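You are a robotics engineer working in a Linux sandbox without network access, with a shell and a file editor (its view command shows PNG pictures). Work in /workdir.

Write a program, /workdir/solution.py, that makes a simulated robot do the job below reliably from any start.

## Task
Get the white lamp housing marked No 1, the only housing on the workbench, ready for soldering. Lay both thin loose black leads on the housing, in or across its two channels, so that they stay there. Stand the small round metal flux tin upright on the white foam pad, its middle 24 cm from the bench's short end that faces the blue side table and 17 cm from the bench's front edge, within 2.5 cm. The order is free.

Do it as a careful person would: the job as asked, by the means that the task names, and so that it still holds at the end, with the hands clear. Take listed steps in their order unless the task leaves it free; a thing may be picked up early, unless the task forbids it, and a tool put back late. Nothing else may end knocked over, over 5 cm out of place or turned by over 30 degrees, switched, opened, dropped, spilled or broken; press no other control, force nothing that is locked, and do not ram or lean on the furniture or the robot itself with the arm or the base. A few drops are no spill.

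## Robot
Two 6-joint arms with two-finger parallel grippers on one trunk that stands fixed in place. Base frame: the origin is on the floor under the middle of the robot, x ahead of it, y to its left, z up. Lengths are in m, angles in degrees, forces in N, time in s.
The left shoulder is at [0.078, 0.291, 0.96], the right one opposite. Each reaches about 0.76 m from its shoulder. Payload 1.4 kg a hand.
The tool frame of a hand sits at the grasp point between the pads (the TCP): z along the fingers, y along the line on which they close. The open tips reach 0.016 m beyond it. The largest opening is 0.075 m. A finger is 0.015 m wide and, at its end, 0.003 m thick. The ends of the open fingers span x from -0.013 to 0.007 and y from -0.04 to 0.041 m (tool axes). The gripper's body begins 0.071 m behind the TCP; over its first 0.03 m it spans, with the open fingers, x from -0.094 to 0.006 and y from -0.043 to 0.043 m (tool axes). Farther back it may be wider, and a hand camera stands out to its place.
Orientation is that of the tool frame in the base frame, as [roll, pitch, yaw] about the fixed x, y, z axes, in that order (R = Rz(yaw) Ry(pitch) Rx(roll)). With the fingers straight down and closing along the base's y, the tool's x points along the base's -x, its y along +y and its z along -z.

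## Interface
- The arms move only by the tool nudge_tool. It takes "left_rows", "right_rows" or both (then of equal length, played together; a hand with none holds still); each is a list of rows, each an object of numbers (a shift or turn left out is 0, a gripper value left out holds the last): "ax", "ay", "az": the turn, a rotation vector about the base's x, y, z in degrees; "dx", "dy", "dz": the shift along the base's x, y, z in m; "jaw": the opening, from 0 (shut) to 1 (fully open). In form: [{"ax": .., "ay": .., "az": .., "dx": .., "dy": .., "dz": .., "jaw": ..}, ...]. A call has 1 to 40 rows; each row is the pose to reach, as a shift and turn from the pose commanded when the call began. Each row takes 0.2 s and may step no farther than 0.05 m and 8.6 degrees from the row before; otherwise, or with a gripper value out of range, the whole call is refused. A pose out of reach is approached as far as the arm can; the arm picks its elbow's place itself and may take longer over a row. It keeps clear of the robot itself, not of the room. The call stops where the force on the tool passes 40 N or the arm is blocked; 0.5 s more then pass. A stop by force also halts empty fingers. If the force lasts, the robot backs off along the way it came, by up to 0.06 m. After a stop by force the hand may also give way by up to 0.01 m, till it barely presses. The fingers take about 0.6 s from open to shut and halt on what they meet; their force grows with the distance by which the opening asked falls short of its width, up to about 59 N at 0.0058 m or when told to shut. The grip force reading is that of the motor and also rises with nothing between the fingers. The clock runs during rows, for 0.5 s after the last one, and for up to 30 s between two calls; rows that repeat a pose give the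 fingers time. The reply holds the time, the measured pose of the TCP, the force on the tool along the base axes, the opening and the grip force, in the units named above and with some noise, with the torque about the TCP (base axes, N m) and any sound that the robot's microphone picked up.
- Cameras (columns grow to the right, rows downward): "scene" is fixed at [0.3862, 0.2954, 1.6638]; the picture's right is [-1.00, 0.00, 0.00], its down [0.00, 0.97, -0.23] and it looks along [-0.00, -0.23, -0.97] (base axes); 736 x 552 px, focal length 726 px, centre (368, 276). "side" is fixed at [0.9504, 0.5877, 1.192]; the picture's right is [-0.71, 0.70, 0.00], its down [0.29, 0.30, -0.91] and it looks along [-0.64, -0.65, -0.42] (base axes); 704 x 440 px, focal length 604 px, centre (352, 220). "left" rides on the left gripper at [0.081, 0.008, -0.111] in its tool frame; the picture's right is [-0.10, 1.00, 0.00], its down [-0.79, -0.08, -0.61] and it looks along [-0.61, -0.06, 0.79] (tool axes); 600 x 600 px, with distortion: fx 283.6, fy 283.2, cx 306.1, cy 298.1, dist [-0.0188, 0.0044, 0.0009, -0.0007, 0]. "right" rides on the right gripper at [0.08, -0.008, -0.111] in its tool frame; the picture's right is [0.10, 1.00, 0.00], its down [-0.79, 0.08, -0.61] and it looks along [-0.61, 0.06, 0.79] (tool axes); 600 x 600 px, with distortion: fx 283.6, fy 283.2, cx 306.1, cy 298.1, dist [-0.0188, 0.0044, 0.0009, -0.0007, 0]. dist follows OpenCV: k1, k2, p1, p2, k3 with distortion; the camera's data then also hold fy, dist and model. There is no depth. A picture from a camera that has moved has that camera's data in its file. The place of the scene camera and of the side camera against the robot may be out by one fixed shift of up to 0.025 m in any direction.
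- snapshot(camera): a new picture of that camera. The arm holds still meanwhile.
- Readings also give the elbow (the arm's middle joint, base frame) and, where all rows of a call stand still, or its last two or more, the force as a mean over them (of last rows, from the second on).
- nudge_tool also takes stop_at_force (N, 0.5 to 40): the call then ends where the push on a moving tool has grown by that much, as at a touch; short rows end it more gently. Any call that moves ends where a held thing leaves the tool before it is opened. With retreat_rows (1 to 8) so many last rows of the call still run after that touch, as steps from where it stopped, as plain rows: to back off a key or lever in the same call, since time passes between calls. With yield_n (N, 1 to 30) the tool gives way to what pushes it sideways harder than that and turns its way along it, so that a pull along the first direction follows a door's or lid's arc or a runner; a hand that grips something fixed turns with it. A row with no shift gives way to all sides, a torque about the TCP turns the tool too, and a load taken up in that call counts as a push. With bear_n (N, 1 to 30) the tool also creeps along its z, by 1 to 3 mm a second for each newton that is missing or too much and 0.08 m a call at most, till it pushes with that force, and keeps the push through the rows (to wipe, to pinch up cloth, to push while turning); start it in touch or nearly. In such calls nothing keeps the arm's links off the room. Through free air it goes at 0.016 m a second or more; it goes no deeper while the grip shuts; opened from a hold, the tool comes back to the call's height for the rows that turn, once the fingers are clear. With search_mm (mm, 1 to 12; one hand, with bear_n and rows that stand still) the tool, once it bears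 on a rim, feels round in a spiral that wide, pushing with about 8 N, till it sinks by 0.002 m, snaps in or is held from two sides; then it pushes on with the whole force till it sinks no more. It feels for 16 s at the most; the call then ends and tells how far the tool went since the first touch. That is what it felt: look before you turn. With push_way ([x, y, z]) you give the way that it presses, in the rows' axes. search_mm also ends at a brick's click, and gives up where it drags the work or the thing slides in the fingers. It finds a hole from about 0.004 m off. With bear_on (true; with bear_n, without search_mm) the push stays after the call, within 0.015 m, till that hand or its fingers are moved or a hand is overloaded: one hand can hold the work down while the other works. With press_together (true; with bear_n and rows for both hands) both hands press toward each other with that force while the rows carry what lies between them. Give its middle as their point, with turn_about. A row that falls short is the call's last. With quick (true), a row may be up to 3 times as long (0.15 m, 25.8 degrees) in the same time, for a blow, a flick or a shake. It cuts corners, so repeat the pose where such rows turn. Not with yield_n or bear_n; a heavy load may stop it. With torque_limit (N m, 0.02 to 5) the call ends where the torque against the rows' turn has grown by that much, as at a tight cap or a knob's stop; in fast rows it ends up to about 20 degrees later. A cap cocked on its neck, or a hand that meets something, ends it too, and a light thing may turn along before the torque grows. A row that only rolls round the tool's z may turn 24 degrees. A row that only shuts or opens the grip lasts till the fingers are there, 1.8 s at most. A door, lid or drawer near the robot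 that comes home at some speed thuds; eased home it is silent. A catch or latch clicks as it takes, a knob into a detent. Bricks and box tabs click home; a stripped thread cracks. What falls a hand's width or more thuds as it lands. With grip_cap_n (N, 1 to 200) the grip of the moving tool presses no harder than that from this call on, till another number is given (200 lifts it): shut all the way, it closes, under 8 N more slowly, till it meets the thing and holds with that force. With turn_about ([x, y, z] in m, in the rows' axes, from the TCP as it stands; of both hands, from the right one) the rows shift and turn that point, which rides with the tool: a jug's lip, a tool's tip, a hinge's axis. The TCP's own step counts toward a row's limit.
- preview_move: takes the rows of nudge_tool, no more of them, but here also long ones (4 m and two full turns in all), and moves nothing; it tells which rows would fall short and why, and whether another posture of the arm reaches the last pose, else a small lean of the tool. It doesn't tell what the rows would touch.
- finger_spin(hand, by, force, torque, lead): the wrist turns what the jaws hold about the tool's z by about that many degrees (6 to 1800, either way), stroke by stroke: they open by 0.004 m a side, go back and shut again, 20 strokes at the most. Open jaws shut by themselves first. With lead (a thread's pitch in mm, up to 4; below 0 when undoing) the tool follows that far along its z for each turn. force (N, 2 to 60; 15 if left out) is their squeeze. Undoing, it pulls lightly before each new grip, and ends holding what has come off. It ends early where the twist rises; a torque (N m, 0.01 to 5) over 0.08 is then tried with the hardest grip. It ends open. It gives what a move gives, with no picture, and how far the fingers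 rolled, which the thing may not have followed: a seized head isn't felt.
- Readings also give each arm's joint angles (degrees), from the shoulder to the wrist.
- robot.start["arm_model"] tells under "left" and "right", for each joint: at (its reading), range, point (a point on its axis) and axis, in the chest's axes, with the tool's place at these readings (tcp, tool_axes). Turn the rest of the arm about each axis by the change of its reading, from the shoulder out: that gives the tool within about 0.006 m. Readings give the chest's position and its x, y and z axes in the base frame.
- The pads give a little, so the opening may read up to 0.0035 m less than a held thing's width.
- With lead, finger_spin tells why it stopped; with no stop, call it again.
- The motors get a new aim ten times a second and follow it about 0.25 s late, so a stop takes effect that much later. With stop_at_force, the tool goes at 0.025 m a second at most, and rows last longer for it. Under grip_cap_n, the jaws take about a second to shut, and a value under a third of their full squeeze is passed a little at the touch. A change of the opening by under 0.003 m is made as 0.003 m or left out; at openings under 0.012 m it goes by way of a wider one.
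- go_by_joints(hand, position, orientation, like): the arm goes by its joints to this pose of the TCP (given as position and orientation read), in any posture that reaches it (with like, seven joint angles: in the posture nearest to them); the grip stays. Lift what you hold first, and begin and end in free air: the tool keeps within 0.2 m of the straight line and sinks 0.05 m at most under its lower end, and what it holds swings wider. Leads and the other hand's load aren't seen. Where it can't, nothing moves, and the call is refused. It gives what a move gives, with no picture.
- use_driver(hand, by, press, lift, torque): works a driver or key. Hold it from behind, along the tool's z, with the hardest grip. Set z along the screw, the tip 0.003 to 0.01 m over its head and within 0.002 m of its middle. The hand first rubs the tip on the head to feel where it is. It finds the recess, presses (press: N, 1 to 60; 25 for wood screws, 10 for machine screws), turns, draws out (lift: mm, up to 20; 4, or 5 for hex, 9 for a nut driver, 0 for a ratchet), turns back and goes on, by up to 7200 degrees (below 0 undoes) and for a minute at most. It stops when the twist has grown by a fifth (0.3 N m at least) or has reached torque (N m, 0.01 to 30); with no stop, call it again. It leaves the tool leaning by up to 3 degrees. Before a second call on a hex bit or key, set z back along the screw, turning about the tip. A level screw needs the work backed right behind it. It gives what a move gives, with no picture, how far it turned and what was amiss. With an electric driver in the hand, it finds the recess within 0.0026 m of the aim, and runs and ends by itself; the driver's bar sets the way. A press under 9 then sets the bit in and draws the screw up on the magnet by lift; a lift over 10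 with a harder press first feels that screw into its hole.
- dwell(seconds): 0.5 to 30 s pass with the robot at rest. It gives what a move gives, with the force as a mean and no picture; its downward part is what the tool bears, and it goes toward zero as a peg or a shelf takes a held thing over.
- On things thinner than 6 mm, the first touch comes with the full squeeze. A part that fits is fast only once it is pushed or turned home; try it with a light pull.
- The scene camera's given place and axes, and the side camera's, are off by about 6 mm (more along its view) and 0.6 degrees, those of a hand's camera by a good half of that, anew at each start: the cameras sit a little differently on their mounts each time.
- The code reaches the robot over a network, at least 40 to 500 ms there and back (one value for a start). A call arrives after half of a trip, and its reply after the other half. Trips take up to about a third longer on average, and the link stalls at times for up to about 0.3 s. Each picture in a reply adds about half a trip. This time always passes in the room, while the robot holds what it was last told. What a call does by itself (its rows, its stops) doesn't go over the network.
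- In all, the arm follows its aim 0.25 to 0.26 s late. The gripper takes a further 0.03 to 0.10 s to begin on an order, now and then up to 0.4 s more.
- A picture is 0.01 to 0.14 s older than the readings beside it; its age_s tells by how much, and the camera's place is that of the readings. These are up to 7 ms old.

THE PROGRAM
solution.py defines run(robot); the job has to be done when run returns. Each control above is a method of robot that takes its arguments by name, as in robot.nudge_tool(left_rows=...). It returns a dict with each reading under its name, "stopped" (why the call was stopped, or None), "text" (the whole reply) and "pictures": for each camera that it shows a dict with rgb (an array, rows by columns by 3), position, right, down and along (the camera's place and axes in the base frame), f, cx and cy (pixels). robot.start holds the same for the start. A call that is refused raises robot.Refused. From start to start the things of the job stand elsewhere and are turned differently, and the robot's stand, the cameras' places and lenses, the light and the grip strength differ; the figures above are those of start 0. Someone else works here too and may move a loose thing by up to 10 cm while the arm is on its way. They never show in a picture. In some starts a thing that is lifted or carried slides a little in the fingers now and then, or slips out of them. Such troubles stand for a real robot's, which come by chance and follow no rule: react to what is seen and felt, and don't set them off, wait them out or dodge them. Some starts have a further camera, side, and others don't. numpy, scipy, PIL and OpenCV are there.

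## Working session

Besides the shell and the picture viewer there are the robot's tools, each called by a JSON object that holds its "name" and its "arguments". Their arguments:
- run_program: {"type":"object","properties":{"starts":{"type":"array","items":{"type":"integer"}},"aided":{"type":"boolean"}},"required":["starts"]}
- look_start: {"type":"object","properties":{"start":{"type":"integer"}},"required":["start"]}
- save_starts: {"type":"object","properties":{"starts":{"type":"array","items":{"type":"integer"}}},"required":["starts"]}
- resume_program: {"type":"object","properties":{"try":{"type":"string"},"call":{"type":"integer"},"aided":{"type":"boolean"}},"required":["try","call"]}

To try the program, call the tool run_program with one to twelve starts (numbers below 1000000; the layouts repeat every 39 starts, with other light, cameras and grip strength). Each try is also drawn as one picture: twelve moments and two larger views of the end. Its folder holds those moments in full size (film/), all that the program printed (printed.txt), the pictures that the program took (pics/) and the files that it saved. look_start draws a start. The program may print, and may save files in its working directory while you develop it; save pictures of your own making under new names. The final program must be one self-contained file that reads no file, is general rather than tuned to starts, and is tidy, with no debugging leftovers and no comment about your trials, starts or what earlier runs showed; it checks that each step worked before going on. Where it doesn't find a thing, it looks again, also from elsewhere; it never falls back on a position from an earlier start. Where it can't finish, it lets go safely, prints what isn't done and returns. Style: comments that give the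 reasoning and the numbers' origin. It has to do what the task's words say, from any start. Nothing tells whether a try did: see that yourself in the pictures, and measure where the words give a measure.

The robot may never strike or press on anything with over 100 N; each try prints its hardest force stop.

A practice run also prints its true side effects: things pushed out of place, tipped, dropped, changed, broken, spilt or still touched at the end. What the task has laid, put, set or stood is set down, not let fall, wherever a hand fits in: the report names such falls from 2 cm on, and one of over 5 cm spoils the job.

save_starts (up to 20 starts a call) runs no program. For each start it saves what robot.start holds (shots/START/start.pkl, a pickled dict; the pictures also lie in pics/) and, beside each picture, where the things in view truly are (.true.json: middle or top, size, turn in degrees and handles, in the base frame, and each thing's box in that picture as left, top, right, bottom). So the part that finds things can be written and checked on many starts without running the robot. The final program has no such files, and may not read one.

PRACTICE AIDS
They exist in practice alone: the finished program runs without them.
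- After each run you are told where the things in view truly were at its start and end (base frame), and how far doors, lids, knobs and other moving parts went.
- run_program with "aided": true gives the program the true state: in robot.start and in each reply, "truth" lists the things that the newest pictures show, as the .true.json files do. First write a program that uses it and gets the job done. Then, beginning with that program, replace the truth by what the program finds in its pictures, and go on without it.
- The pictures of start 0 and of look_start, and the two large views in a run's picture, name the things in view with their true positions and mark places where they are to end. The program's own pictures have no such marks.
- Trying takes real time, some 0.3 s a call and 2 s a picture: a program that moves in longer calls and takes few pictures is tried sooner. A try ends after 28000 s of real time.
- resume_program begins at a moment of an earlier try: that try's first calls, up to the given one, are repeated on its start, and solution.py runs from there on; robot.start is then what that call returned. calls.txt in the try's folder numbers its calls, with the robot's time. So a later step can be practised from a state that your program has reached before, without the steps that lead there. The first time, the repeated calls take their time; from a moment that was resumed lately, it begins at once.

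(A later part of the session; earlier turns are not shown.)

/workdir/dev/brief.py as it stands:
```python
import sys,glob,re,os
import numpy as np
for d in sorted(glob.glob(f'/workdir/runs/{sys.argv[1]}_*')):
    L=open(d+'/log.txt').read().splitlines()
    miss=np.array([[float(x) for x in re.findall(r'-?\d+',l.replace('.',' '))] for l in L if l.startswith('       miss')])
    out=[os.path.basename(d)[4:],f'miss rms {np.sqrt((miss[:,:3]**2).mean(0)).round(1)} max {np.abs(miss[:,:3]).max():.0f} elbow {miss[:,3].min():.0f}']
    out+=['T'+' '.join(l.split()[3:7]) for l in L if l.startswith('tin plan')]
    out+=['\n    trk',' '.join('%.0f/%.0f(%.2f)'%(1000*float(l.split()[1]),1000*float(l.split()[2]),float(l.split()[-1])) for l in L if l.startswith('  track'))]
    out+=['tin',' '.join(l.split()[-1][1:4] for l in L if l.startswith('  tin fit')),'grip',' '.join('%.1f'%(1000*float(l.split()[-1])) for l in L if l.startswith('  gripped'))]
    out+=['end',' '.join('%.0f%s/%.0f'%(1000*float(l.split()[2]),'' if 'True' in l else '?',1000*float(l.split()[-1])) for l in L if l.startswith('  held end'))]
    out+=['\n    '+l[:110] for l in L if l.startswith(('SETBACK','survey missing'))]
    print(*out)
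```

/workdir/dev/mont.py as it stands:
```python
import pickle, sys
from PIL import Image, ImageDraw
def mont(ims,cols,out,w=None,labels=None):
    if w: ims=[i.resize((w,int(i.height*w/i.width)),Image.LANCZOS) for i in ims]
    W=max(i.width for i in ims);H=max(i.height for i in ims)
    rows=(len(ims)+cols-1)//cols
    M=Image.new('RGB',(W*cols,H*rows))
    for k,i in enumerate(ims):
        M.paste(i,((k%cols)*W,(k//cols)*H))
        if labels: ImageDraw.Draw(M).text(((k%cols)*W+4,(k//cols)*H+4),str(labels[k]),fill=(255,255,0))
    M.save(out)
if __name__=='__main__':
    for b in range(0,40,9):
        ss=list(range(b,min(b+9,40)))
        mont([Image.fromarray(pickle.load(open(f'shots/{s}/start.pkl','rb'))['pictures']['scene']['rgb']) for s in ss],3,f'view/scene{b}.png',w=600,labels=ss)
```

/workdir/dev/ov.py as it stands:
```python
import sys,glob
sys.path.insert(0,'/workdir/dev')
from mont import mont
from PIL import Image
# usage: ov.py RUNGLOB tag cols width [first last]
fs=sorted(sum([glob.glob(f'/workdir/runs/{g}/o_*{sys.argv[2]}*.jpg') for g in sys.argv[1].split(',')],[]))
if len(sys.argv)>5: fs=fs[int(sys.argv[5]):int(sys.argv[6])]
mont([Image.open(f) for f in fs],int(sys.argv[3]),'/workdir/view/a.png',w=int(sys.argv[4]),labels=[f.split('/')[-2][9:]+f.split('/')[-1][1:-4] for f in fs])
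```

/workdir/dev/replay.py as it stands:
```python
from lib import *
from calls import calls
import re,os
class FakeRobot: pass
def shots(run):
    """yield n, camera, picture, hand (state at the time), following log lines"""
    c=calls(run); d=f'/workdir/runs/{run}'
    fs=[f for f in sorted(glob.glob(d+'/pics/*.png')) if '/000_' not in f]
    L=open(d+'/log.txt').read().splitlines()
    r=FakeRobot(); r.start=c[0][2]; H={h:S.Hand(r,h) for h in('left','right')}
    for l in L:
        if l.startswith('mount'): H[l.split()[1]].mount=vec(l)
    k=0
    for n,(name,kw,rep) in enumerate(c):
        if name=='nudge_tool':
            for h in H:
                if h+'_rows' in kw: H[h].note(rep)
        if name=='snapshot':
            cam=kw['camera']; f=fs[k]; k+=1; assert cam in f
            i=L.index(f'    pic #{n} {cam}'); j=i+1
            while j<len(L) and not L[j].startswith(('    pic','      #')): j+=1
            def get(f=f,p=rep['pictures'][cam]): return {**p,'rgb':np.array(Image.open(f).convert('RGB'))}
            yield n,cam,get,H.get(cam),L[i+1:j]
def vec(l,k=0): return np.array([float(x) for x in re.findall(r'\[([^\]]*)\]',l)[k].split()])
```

{"name": "run_program", "arguments": {"starts": [105,28,110,111,112,113]}}

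```text
start 105: the program ran to its end; ended at 349 s after 158 calls; force stops 0; side effects: none; picture: runs/017_start105/film.png
truly, at the start (base frame, m): connector lead middle [0.498, 0.187, 0.767], turned -150.0 degrees; lamp housing middle [0.444, -0.05, 0.786], turned -88.0 degrees; connector lead middle [0.531, 0.094, 0.764], turned -161.0 degrees; flux tin middle [0.582, -0.109, 0.783], turned -70.0 degrees; white foam pad top [0.56, 0.21, 0.762], turned -90.0 degrees; led strip middle [0.443, -0.23, 0.761], turned -90.0 degrees; led strip middle [0.492, -0.196, 0.761], turned 87.0 degrees; led strip middle [0.478, -0.222, 0.762], turned -91.0 degrees; led strip middle [0.487, -0.217, 0.766], turned -90.0 degrees; led strip middle [0.452, -0.26, 0.763], turned 94.0 degrees; led strip middle [0.461, -0.261, 0.764], turned -88.0 degrees; led strip middle [0.478, -0.248, 0.766], turned -90.0 degrees; led strip middle [0.503, -0.222, 0.763], turned 89.0 degrees; led strip middle [0.516, -0.219, 0.761], turned -90.0 degrees; led strip middle [0.518, -0.231, 0.765], turned 106.0 degrees; led strip middle [0.526, -0.216, 0.763], turned -92.0 degrees
truly, at the end (base frame, m): connector lead middle [0.44, -0.052, 0.812], turned -159.0 degrees; lamp housing middle [0.447, -0.046, 0.786], turned -87.0 degrees; connector lead middle [0.45, -0.055, 0.811], turned -180.0 degrees; flux tin middle [0.556, 0.159, 0.773], turned -84.0 degrees; white foam pad top [0.56, 0.21, 0.762], turned -90.0 degrees; board offcut middle [0.449, -0.451, 0.761], turned 173.0 degrees; board offcut middle [0.472, -0.469, 0.761], turned -96.0 degrees; board offcut middle [0.481, -0.487, 0.761], turned -124.0 degrees; board offcut middle [0.473, -0.373, 0.761],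 turned -176.0 degrees; insulation scrap middle [0.459, -0.338, 0.761], turned -107.0 degrees; wire stripper handle middle [0.497, -0.389, 0.765], turned to -0.0 degrees (shut 38.0, open 0.0); insulation scrap middle [0.478, -0.346, 0.761], turned -70.0 degrees; led strip panel middle [0.536, -0.586, 0.761], turned -95.0 degrees; tip thermometer middle [0.505, -0.745, 0.775], turned -90.0 degrees; led strip middle [0.452, -0.26, 0.763], turned 94.0 degrees; led strip middle [0.461, -0.261, 0.764], turned -88.0 degrees
truly, parts that move: wire stripper handle turns from 38 (shut) to 0 (open) degrees: -0 at the start, -0 to -0 on the way, -0 at the end; housing carton front flap turns from 0 (shut) to 130 (open) degrees: -0 at the start, -0 to -0 on the way, -0 at the end
Setback: forced drop lead 0.70
Setback: forced drop lead 0.71
Setback: no hand can get at a lead
Setback: no hand can get at a lead
Setback: no hand can get at a lead
Setback: no hand can get at a lead
Setback: no hand can get at a lead
Setback: the hand didn't get where it was sent
Not done: 1 of the 2 leads are seen on the housing

start 28: the program ran to its end; ended at 166 s after 99 calls; force stops 0; side effects: connector lead was let fall 4 cm into its place; picture: runs/017_start28/film.png
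truly, at the start (base frame, m): connector lead middle [0.504, 0.106, 0.767], turned 156.0 degrees; lamp housing middle [0.444, -0.05, 0.786], turned -88.0 degrees; connector lead middle [0.635, 0.182, 0.766], turned -130.0 degrees; flux tin middle [0.582, -0.109, 0.783], turned -70.0 degrees; white foam pad top [0.56, 0.21, 0.762], turned -90.0 degrees; led strip middle [0.443, -0.23, 0.761], turned -90.0 degrees; led strip middle [0.492, -0.196, 0.761], turned 87.0 degrees; led strip middle [0.478, -0.222, 0.762], turned -91.0 degrees; led strip middle [0.487, -0.217, 0.766], turned -90.0 degrees; led strip middle [0.452, -0.26, 0.763], turned 94.0 degrees; led strip middle [0.478, -0.248, 0.766], turned -90.0 degrees; led strip middle [0.461, -0.261, 0.764], turned -88.0 degrees; led strip middle [0.503, -0.222, 0.763], turned 89.0 degrees; led strip middle [0.516, -0.219, 0.761], turned -90.0 degrees; led strip middle [0.526, -0.216, 0.763], turned -92.0 degrees; led strip middle [0.518, -0.231, 0.765], turned 106.0 degrees
truly, at the end (base frame, m): connector lead middle [0.422, -0.048, 0.814], turned -172.0 degrees; lamp housing middle [0.444, -0.05, 0.786], turned -88.0 degrees; connector lead middle [0.444, 0.002, 0.811], turned -166.0 degrees; flux tin middle [0.56, 0.17, 0.773], turned -61.0 degrees; white foam pad top [0.56, 0.21, 0.762], turned -90.0 degrees; board offcut middle [0.449, -0.451, 0.761], turned 173.0 degrees; board offcut middle [0.472, -0.469, 0.761], turned -96.0 degrees; board offcut middle [0.481, -0.487, 0.761], turned -124.0 degrees; board offcut middle [0.473, -0.373, 0.761], turned -176.0 degrees; wire stripper handle middle [0.497, -0.389, 0.765], turned to -0.0 degrees (shut 38.0, open 0.0); insulation scrap middle [0.459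, -0.338, 0.761], turned -107.0 degrees; led strip panel middle [0.536, -0.586, 0.761], turned -95.0 degrees; insulation scrap middle [0.478, -0.346, 0.761], turned -70.0 degrees; tip thermometer middle [0.505, -0.745, 0.775], turned -90.0 degrees; led strip middle [0.452, -0.26, 0.763], turned 94.0 degrees; led strip middle [0.461, -0.261, 0.764], turned -88.0 degrees
truly, parts that move: wire stripper handle turns from 38 (shut) to 0 (open) degrees: -0 at the start, -0 to -0 on the way, -0 at the end
Setback: forced drop lead 0.95
Setback: the hand didn't get where it was sent
Done: both leads lie on the housing and the tin stands at its place.

start 110: the program ran to its end; ended at 174 s after 103 calls; force stops 0; side effects: connector lead was let fall 4 cm into its place; picture: runs/017_start110/film.png
truly, at the start (base frame, m): connector lead middle [0.495, 0.078, 0.767], turned -1.0 degrees; lamp housing middle [0.444, -0.05, 0.786], turned -88.0 degrees; connector lead middle [0.564, 0.216, 0.764], turned 17.0 degrees; flux tin middle [0.582, -0.109, 0.783], turned -70.0 degrees; white foam pad top [0.56, 0.21, 0.762], turned -90.0 degrees; led strip middle [0.443, -0.23, 0.761], turned -90.0 degrees; led strip middle [0.492, -0.196, 0.761], turned 87.0 degrees; led strip middle [0.478, -0.222, 0.762], turned -91.0 degrees; led strip middle [0.487, -0.217, 0.766], turned -90.0 degrees; soldering iron plug middle [0.459, 0.2, 0.665], turned -90.0 degrees; led strip middle [0.452, -0.26, 0.763], turned 94.0 degrees; led strip middle [0.461, -0.261, 0.764], turned -88.0 degrees; led strip middle [0.478, -0.248, 0.766], turned -90.0 degrees; led strip middle [0.503, -0.222, 0.763], turned 89.0 degrees; led strip middle [0.516, -0.219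, 0.761], turned -90.0 degrees; led strip middle [0.518, -0.231, 0.765], turned 106.0 degrees
truly, at the end (base frame, m): connector lead middle [0.435, -0.071, 0.809], turned 18.0 degrees; lamp housing middle [0.444, -0.05, 0.786], turned -88.0 degrees; connector lead middle [0.458, -0.006, 0.812], turned 10.0 degrees; flux tin middle [0.558, 0.165, 0.773], turned -83.0 degrees; white foam pad top [0.56, 0.21, 0.762], turned -90.0 degrees; board offcut middle [0.449, -0.451, 0.761], turned 173.0 degrees; board offcut middle [0.472, -0.469, 0.761], turned -96.0 degrees; board offcut middle [0.481, -0.487, 0.761], turned -124.0 degrees; board offcut middle [0.473, -0.373, 0.761], turned -176.0 degrees; wire stripper handle middle [0.497, -0.389, 0.765], turned to -0.0 degrees (shut 38.0, open 0.0); insulation scrap middle [0.459, -0.338, 0.761], turned -107.0 degrees; led strip panel middle [0.536, -0.586, 0.761], turned -95.0 degrees; insulation scrap middle [0.478, -0.346, 0.761], turned -70.0 degrees; tip thermometer middle [0.505, -0.745, 0.775], turned -90.0 degrees; led strip middle [0.452, -0.26, 0.763], turned 94.0 degrees; led strip middle [0.461, -0.261, 0.764], turned -88.0 degrees
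truly, parts that move: wire stripper handle turns from 38 (shut) to 0 (open) degrees: -0 at the start, -0 to -0 on the way, -0 at the end; housing carton front flap turns from 0 (shut) to 130 (open) degrees: -0 at the start, -0 to -0 on the way, -0 at the end
Setback: forced drop lead 0.89
Setback: the hand didn't get where it was sent
Done: both leads lie on the housing and the tin stands at its place.

start 111: the program ran to its end; ended at 419 s after 181 calls; force stops 0; side effects: pigtail was dropped, not set down; connector lead was let fall 9 cm into its place; picture: runs/017_start111/film.png
truly, at the start (base frame, m): connector lead middle [0.554, 0.109, 0.767], turned 42.0 degrees; lamp housing middle [0.494, -0.05, 0.786], turned -88.0 degrees; connector lead middle [0.585, 0.253, 0.764], turned 46.0 degrees; flux tin middle [0.632, -0.109, 0.783], turned -70.0 degrees; white foam pad top [0.61, 0.21, 0.762], turned -90.0 degrees; soldering iron plug middle [0.509, 0.2, 0.665], turned -90.0 degrees; led strip middle [0.493, -0.23, 0.761], turned -90.0 degrees; led strip middle [0.502, -0.26, 0.763], turned 94.0 degrees; led strip middle [0.528, -0.222, 0.762], turned -91.0 degrees; led strip middle [0.537, -0.217, 0.766], turned -90.0 degrees; led strip middle [0.542, -0.196, 0.761], turned 87.0 degrees; led strip middle [0.511, -0.261, 0.764], turned -88.0 degrees; led strip middle [0.528, -0.248, 0.766], turned -90.0 degrees; led strip middle [0.553, -0.222, 0.763], turned 89.0 degrees; led strip middle [0.566, -0.219, 0.761], turned -90.0 degrees; soldering iron cord middle [0.653, 0.172, 0.652]
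truly, at the end (base frame, m): connector lead middle [0.491, -0.034, 0.811], turned 29.0 degrees; lamp housing middle [0.494, -0.05, 0.786], turned -88.0 degrees; connector lead middle [0.487, 0.028, 0.761], turned -12.0 degrees; flux tin middle [0.618, 0.164, 0.773], turned -139.0 degrees; white foam pad top [0.61, 0.21, 0.762], turned -90.0 degrees; board offcut middle [0.499, -0.451, 0.761], turned 173.0 degrees; board offcut middle [0.522, -0.469, 0.761], turned -96.0 degrees; board offcut middle [0.531, -0.487, 0.761], turned -124.0 degrees; board offcut middle [0.523, -0.373, 0.761], turned -176.0 degrees; insulation scrap middle [0.509, -0.338, 0.761], turned -107.0 degrees; wire stripper handle middle [0.547, -0.389, 0.765], turned to -0.0 degrees (shut 38.0, open 0.0); insulation scrap middle [0.524, -0.353, 0.761], turned -92.0 degrees; led strip panel middle [0.586, -0.586, 0.761], turned -95.0 degrees
truly, parts that move: wire stripper handle turns from 38 (shut) to 0 (open) degrees: -0 at the start, -0 to -0 on the way, -0 at the end; housing carton front flap turns from 0 (shut) to 130 (open) degrees: -0 at the start, -0 to -0 on the way, -0 at the end
Setback: forced drop lead 0.66
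Setback: the lead isn't where it was
Setback: the lead isn't where it was
Setback: the lead isn't where it was
Setback: the lead isn't where it was
Setback: the lead isn't where it was
Setback: the lead isn't where it was
Setback: the lead isn't where it was
Setback: the thing slipped from the fingers
Not done: 1 of the 2 leads are seen on the housing

start 112: the program ran to its end; ended at 239 s after 128 calls; force stops 0; side effects: pigtail was dropped, not set down; connector lead was let fall 7 cm into its place; picture: runs/017_start112/film.png
truly, at the start (base frame, m): connector lead middle [0.536, 0.103, 0.767], turned 3.0 degrees; lamp housing middle [0.494, -0.05, 0.786], turned -88.0 degrees; connector lead middle [0.606, 0.231, 0.764], turned -172.0 degrees; flux tin middle [0.632, -0.109, 0.783], turned -70.0 degrees; white foam pad top [0.61, 0.21, 0.762], turned -90.0 degrees; led strip middle [0.493, -0.23, 0.761], turned -90.0 degrees; led strip middle [0.528, -0.222, 0.762], turned -91.0 degrees; led strip middle [0.502, -0.26, 0.763], turned 94.0 degrees; led strip middle [0.542, -0.196, 0.761], turned 87.0 degrees; led strip middle [0.537, -0.217, 0.766], turned -90.0 degrees; led strip middle [0.511, -0.261, 0.764], turned -88.0 degrees; led strip middle [0.528, -0.248, 0.766], turned -90.0 degrees; led strip middle [0.553, -0.221, 0.763], turned 89.0 degrees; soldering iron plug middle [0.509, 0.2, 0.665], turned -90.0 degrees; led strip middle [0.566, -0.219, 0.761], turned -90.0 degrees; led strip middle [0.568, -0.231, 0.765], turned 106.0 degrees
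truly, at the end (base frame, m): connector lead middle [0.506, -0.072, 0.812], turned 16.0 degrees; lamp housing middle [0.496, -0.047, 0.786], turned -88.0 degrees; connector lead middle [0.542, 0.081, 0.764], turned -171.0 degrees; flux tin middle [0.613, 0.161, 0.773], turned -63.0 degrees; white foam pad top [0.61, 0.21, 0.762], turned -90.0 degrees; board offcut middle [0.499, -0.451, 0.761], turned 173.0 degrees; board offcut middle [0.522, -0.469, 0.761], turned -96.0 degrees; board offcut middle [0.531, -0.487, 0.761], turned -124.0 degrees; board offcut middle [0.523, -0.373, 0.761], turned -176.0 degrees; insulation scrap middle [0.509, -0.338, 0.761], turned -107.0 degrees; wire stripper handle middle [0.547, -0.389, 0.765], turned to -0.0 degrees (shut 38.0, open 0.0); insulation scrap middle [0.524, -0.353, 0.761], turned -92.0 degrees; insulation scrap middle [0.528, -0.346, 0.761], turned -70.0 degrees; led strip panel middle [0.586, -0.586, 0.761], turned -95.0 degrees
truly, parts that move: wire stripper handle turns from 38 (shut) to 0 (open) degrees: -0 at the start, -0 to -0 on the way, -0 at the end; housing carton front flap turns from 0 (shut) to 130 (open) degrees: -0 at the start, -0 to -0 on the way, -0 at the end
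Setback: forced drop lead 0.63
Setback: forced drop lead 0.85
Setback: no hand can get at a lead
Setback: no hand can get at a lead
Setback: no hand can get at a lead
Setback: no hand can get at a lead
Setback: no hand can get at a lead
Setback: no hand can get at a lead
Setback: the hand didn't get where it was sent
Not done: 1 of the 2 leads are seen on the housing

start 113: the program ran to its end; ended at 376 s after 157 calls; force stops 0; side effects: connector lead was let fall 4 cm into its place; picture: runs/017_start113/film.png
truly, at the start (base frame, m): connector lead middle [0.631, 0.063, 0.769], turned -1.0 degrees; lamp housing middle [0.494, -0.1, 0.786], turned -88.0 degrees; connector lead middle [0.627, 0.206, 0.764], turned 134.0 degrees; flux tin middle [0.632, -0.159, 0.783], turned -70.0 degrees; white foam pad top [0.61, 0.16, 0.762], turned -90.0 degrees; led strip middle [0.493, -0.28, 0.761], turned -90.0 degrees; soldering iron plug middle [0.509, 0.15, 0.665], turned -90.0 degrees; led strip middle [0.502, -0.31, 0.763], turned 94.0 degrees; led strip middle [0.528, -0.272, 0.762], turned -91.0 degrees; led strip middle [0.537, -0.267, 0.766], turned -90.0 degrees; led strip middle [0.542, -0.246, 0.761], turned 87.0 degrees; led strip middle [0.511, -0.311, 0.764], turned -88.0 degrees; soldering iron switch middle [0.509, 0.05, 0.669], turned to 11.0 degrees (shut -11.0, open 11.0); led strip middle [0.528, -0.298, 0.766], turned -90.0 degrees; led strip middle [0.552, -0.272, 0.763], turned 89.0 degrees; led strip middle [0.566, -0.269, 0.761], turned -90.0 degrees
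truly, at the end (base frame, m): connector lead middle [0.493, -0.079, 0.81], turned 29.0 degrees; lamp housing middle [0.494, -0.102, 0.786], turned -88.0 degrees; connector lead middle [0.517, -0.079, 0.805], turned -156.0 degrees; flux tin middle [0.614, 0.106, 0.773], turned -74.0 degrees; white foam pad top [0.61, 0.16, 0.762], turned -90.0 degrees; board offcut middle [0.499, -0.501, 0.761], turned 173.0 degrees; board offcut middle [0.522, -0.519, 0.761], turned -96.0 degrees; board offcut middle [0.531, -0.537, 0.761], turned -124.0 degrees; board offcut middle [0.523, -0.423, 0.761], turned -176.0 degrees; wire stripper handle middle [0.547, -0.439, 0.765], turned to -0.0 degrees (shut 38.0, open 0.0); insulation scrap middle [0.555, -0.408, 0.761], turned -58.0 degrees; led strip middle [0.502, -0.31, 0.763], turned 94.0 degrees; insulation scrap middle [0.558, -0.404, 0.761], turned -39.0 degrees; led strip middle [0.511, -0.311, 0.764], turned -88.0 degrees; led strip middle [0.493, -0.28, 0.761], turned -90.0 degrees
truly, parts that move: soldering iron switch turns from -11 (shut) to 11 (open) degrees: 11 at the start, 11 to 11 on the way, 11 at the end; wire stripper handle turns from 38 (shut) to 0 (open) degrees: -0 at the start, -0 to -0 on the way, -0 at the end; housing carton front flap turns from 0 (shut) to 130 (open) degrees: -0 at the start, -0 to -0 on the way, -0 at the end
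Setback: forced drop lead 0.76
Setback: forced drop lead 0.68
Setback: the lead isn't where it was
Setback: the lead isn't where it was
Setback: the lead isn't where it was
Setback: the lead isn't where it was
Setback: the lead isn't where it was
Setback: the lead isn't where it was
Setback: forced drop tin 0.07
Not done: 1 of the 2 leads are seen on the housing
```

```bash
cd /workdir && python3 dev/brief.py 017 | uniq -c | cut -c1-260; grep -h -B5 "didn't get" runs/017_start{28,110}/log.txt | cut -c1-150; python3 dev/resurvey.py '017_start105,017_start111,017_start112,017_start113' 1,2,3,4 | cut -c1-200
```

```text
      1 start105 miss rms [2.9 2.2 5.3] max 34 elbow 32 Tright 1 (48, 49) Tleft -1 (-114, 19) 
      1     trk 10/0(1.00) -2/3(1.00) 5/-3(1.00) -2/2(1.00) 0/-7(1.00) 0/-3(1.00) -5/-4(0.93) 2/-2(0.90) tin .67 .72 .75 .66 .67 .64 grip 2.6 2.6 2.6 2.9 4.4 4.4 end 65?/70 72/70 54?/58 82?/58 
      1     SETBACK forced drop lead 0.70 
      1     SETBACK forced drop lead 0.71 
      3     survey missing (a lead) 
      5     SETBACK no hand can get at a lead 
      1     SETBACK the hand didn't get where it was sent
      1 start110 miss rms [3.6 2.  6.2] max 31 elbow 49 Tright 1 (48, 49) Tleft -1 (-114, 19) 
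      1     trk -15/-11(0.98) 5/-1(0.98) 5/0(1.00) 5/-1(0.98) tin .70 .75 .79 .66 .65 .65 grip 2.7 2.7 3.9 4.3 end 62/70 44/70 
      1     SETBACK forced drop lead 0.89 
      1     SETBACK the hand didn't get where it was sent
      1 start111 miss rms [1.4 1.7 3.1] max 13 elbow 31 Tright 1 (48, 49) Tright 1 (78, 49) Tleft -1 (-6, 25) 
      1     trk -10/-4(1.00) 7/0(1.00) 5/0(1.00) 2/1(1.00) -20/-8(1.00) 10/10(0.89) -15/-4(0.70) -20/-8(1.00) 7/11(0.80) -25/-3(0.66) 0/-3(1.00) 10/0(0.66) 20/-7(0.92) -10/-1(0.59) -15/-7(1.00) 5/10(0.92) tin .67 .74 .75 .60 .66 .74 .64 .65 .67 grip 2.7 2.7 3.
      1     SETBACK forced drop lead 0.66 
      7     SETBACK the lead isn't where it was 
      1     SETBACK the thing slipped from the fingers
      1 start112 miss rms [2.8 1.8 6.1] max 36 elbow 32 Tright 1 (48, 49) Tleft -1 (-66, 22) 
      1     trk 0/1(1.00) 0/0(1.00) -5/-4(1.00) 5/-1(1.00) -5/-7(0.98) 7/1(1.00) tin .69 .72 .72 .65 .66 .66 grip 2.6 2.6 2.4 4.4 2.6 end 58/58 76?/58 52?/70 
      1     SETBACK forced drop lead 0.63 
      1     SETBACK forced drop lead 0.85 
      6     SETBACK no hand can get at a lead 
      1     SETBACK the hand didn't get where it was sent
      1 start113 miss rms [1.5 1.3 3.3] max 15 elbow 31 Tright 1 (42, 49) Tright -1 (18, 49) 
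      1     trk 0/-8(1.00) 10/-3(1.00) -10/-3(1.00) 3/-2(1.00) 5/0(1.00) 5/2(0.99) 0/0(0.00) 0/0(0.00) 0/0(0.00) 0/0(0.00) 0/0(0.00) 0/0(0.00) tin .67 .71 .70 .60 .67 .70 grip 2.4 2.5 2.5 4.5 4.0 end 54/58 66?/70 52/34 
      1     SETBACK forced drop lead 0.76 
      1     SETBACK forced drop lead 0.68 
      6     SETBACK the lead isn't where it was 
      1     SETBACK forced drop tin 0.07
      1 start28 miss rms [4.  1.7 7.2] max 31 elbow 31 Tright 1 (42, 49) Tleft 1 (66, 19) 
      1     trk -5/-13(1.00) 3/-0(1.00) 20/-11(1.00) -2/-1(1.00) tin .69 .72 .69 .64 .69 .66 grip 2.7 2.3 3.2 3.6 end 70/70 46/34 
      1     SETBACK forced drop lead 0.95 
      1     SETBACK the hand didn't get where it was sent
       miss [-2. -2. -2.] elbow 104 -5
    pic #68 right
 travel right to [0.5817 -0.0027 0.8286] heights [0.92 0.88 0.9]
      #69 t116 r [0.6009 -0.0016 0.8592] aim [-0.023 -0.001 -0.042] F [2. -1. 6.] op 0.0027 
       miss [19. 1. 31.] elbow 79 2
SETBACK the hand didn't get where it was sent
--
       miss [-2. -2. -1.] elbow 103 -4
    pic #70 right
 travel right to [0.5628 -0.0608 0.8155] heights [0.91 0.89]
      #71 t117 r [0.5813 -0.0539 0.8469] aim [-0.023 -0.007 -0.042] F [-2. -1. 7.] op 0.0039 
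       miss [18. 7. 31.] elbow 92 -2
SETBACK the hand didn't get where it was sent
017_start105 0+2(139,z0)(126,z0) 0+2(139,z0)(104,z0) 1+1(100,z0) 1+0 1+1(148,z0) 1+1(148,z0) 1+1(148,z0) 1+1(148,z0) 1+1(148,z0) 1+1(148,z0) 1+1(146,z0) 1+1(146,z0) 2.9s
017_start111 0+2(142,z0)(130,z0) 0+2(143,z0)(130,z0) 1+1(143,z0) 1+1(143,z0) 1+1(143,z0) 1+1(143,z0) 1+1(143,z0) 1+1(143,z0) 1+1(143,z0) 1+1(143,z0) 1+1(143,z0) 1+1(143,z0) 1+1(143,z0) 2.9s
017_start112 0+2(137,z0)(126,z0) 0+2(141,z0)(112,z0) 0+2(97,z49)(138,z0) 1+1(144,z0) 1+1(144,z0) 1+1(144,z0) 1+1(144,z0) 1+1(146,z0) 1+1(148,z0) 1+1(144,z0) 1+1(144,z0) 1+1(144,z0) 2.9s
017_start113 0+2(138,z0)(127,z0) 0+2(131,z0)(127,z0) 1+1(133,z0) 1+1(76,z0) 1+1(76,z0) 1+1(76,z0) 1+1(78,z0) 1+1(76,z0) 1+1(76,z0) 1+1(76,z0) 1+1(76,z0) 1+1(121,z49) 2.7s
```

View /workdir/view/a.png

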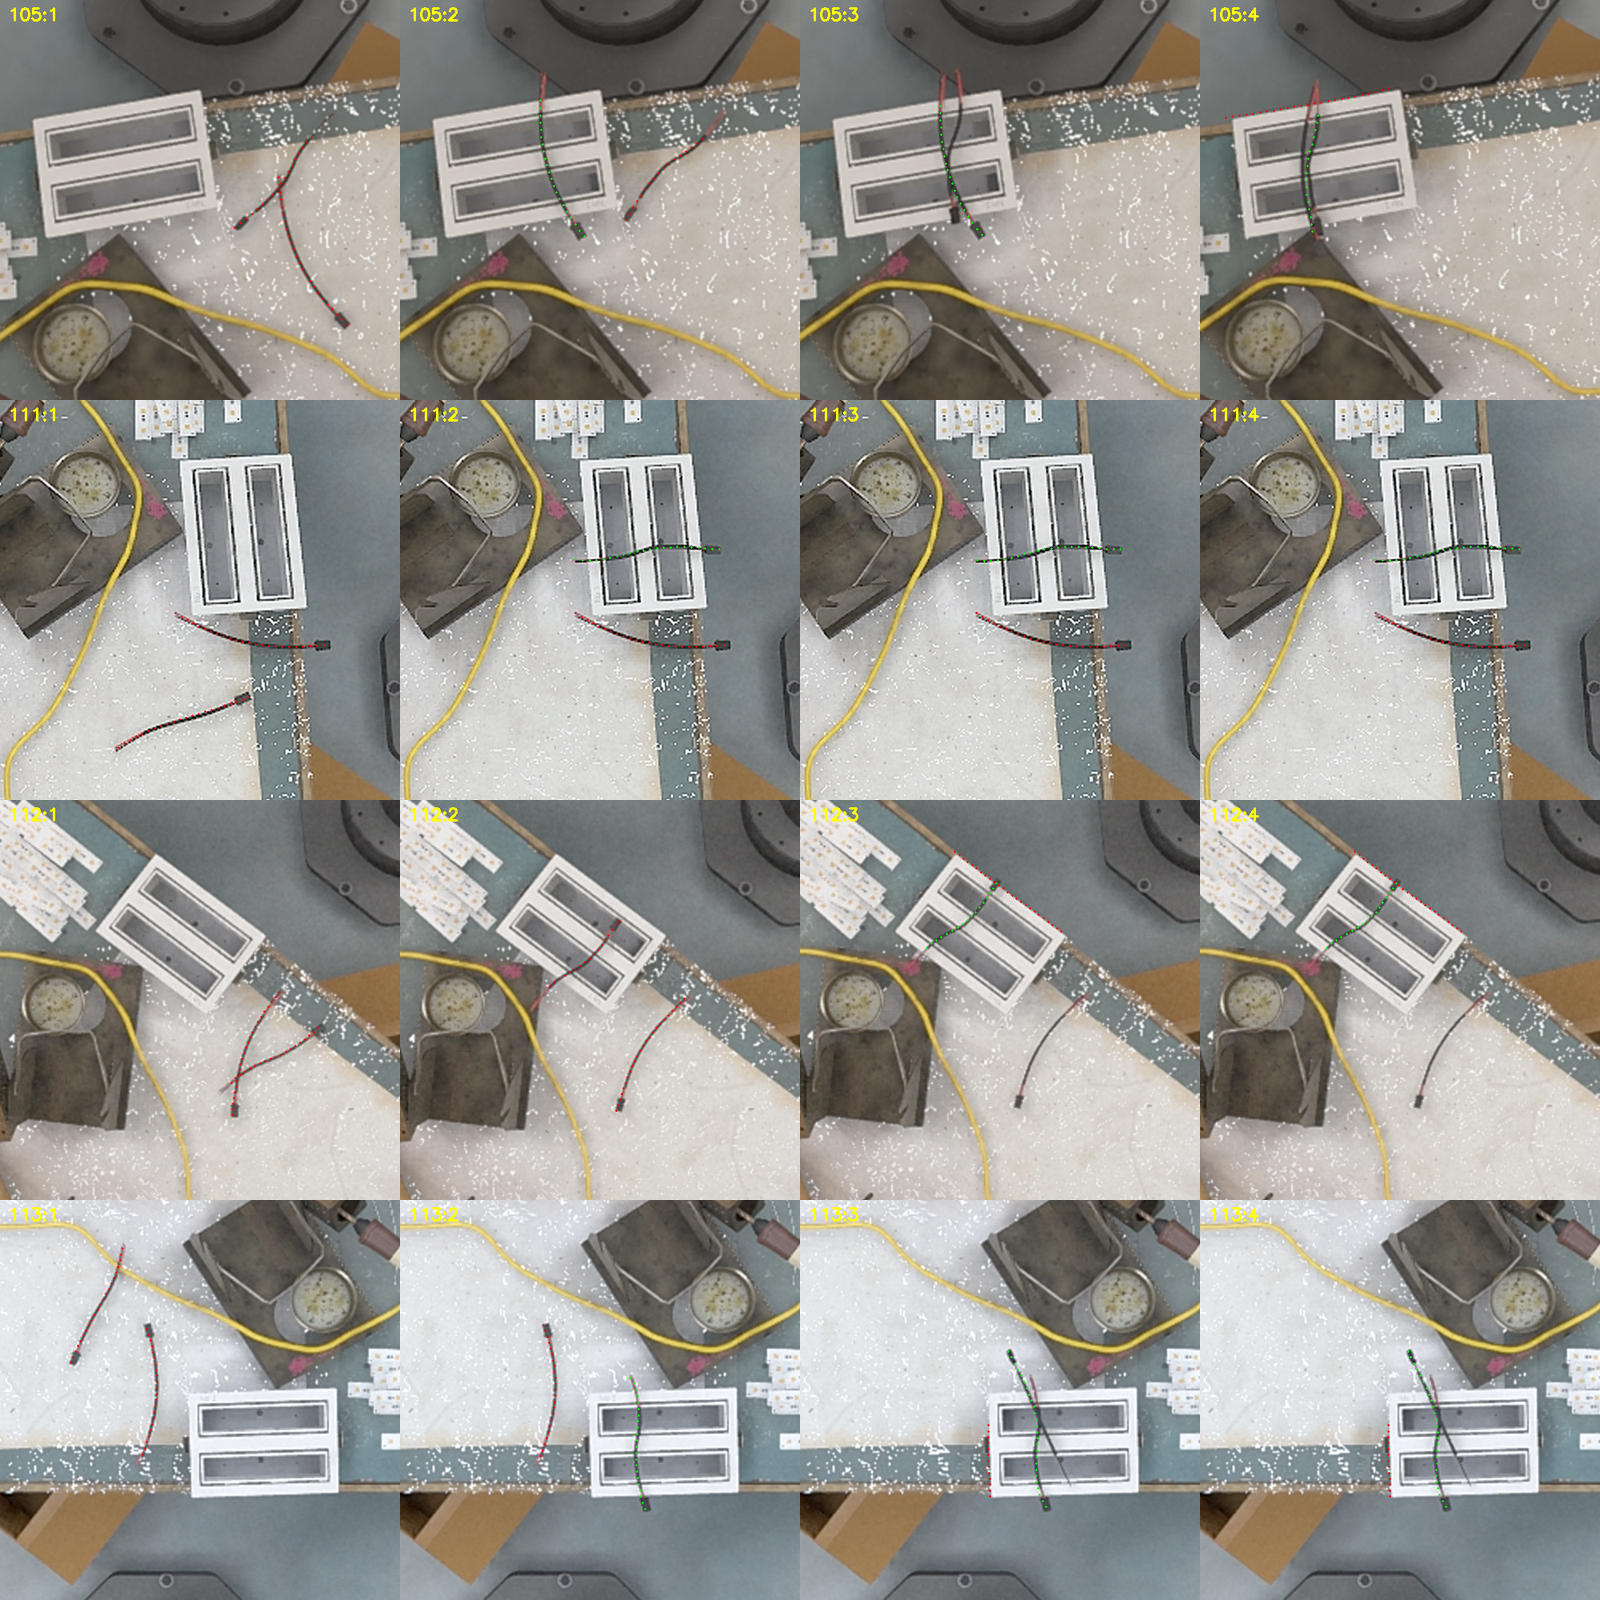

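```bash
cd /workdir && grep -E "lead plan|track|SETBACK" runs/017_start111/log.txt | sed -n 8,26p | cut -c1-120; python3 dev/ov.py 017_start111 trk 4 400 4 16
```

```text
lead plan 13.79 left [0.4478 0.042 0.762] (-63, 45) 0.044
  track -0.02 -0.008 -10 seen 0.7405 cover 1
  track 0.01 0.0104 4 seen 0.1687 cover 0.8884
SETBACK the lead isn't where it was
lead plan 15.2 left [0.4843 0.0368 0.762] (-59, 45) 0.0395
  track -0.015 -0.004 -6 seen 0.7381 cover 0.6957
SETBACK the lead isn't where it was
lead plan 15.85 left [0.4478 0.042 0.762] (-63, 45) 0.044
  track -0.02 -0.008 -10 seen 0.7397 cover 0.9983
  track 0.006667 0.0112 4 seen 0.1334 cover 0.8021
SETBACK the lead isn't where it was
lead plan 17.12 left [0.4724 0.0393 0.762] (-55, 45) 0.0395
  track -0.025 -0.002667 -10 seen 0.5946 cover 0.655
SETBACK the lead isn't where it was
lead plan 18.24 left [0.4478 0.042 0.762] (-48, 17) 0.0395
  track 0 -0.002667 0 seen 0.8769 cover 1
  track 0.01 0 0 seen 0.7415 cover 0.6561
SETBACK the lead isn't where it was
lead plan 18.23 left [0.5073 0.0299 0.762] (-81, 38) 0.044
```

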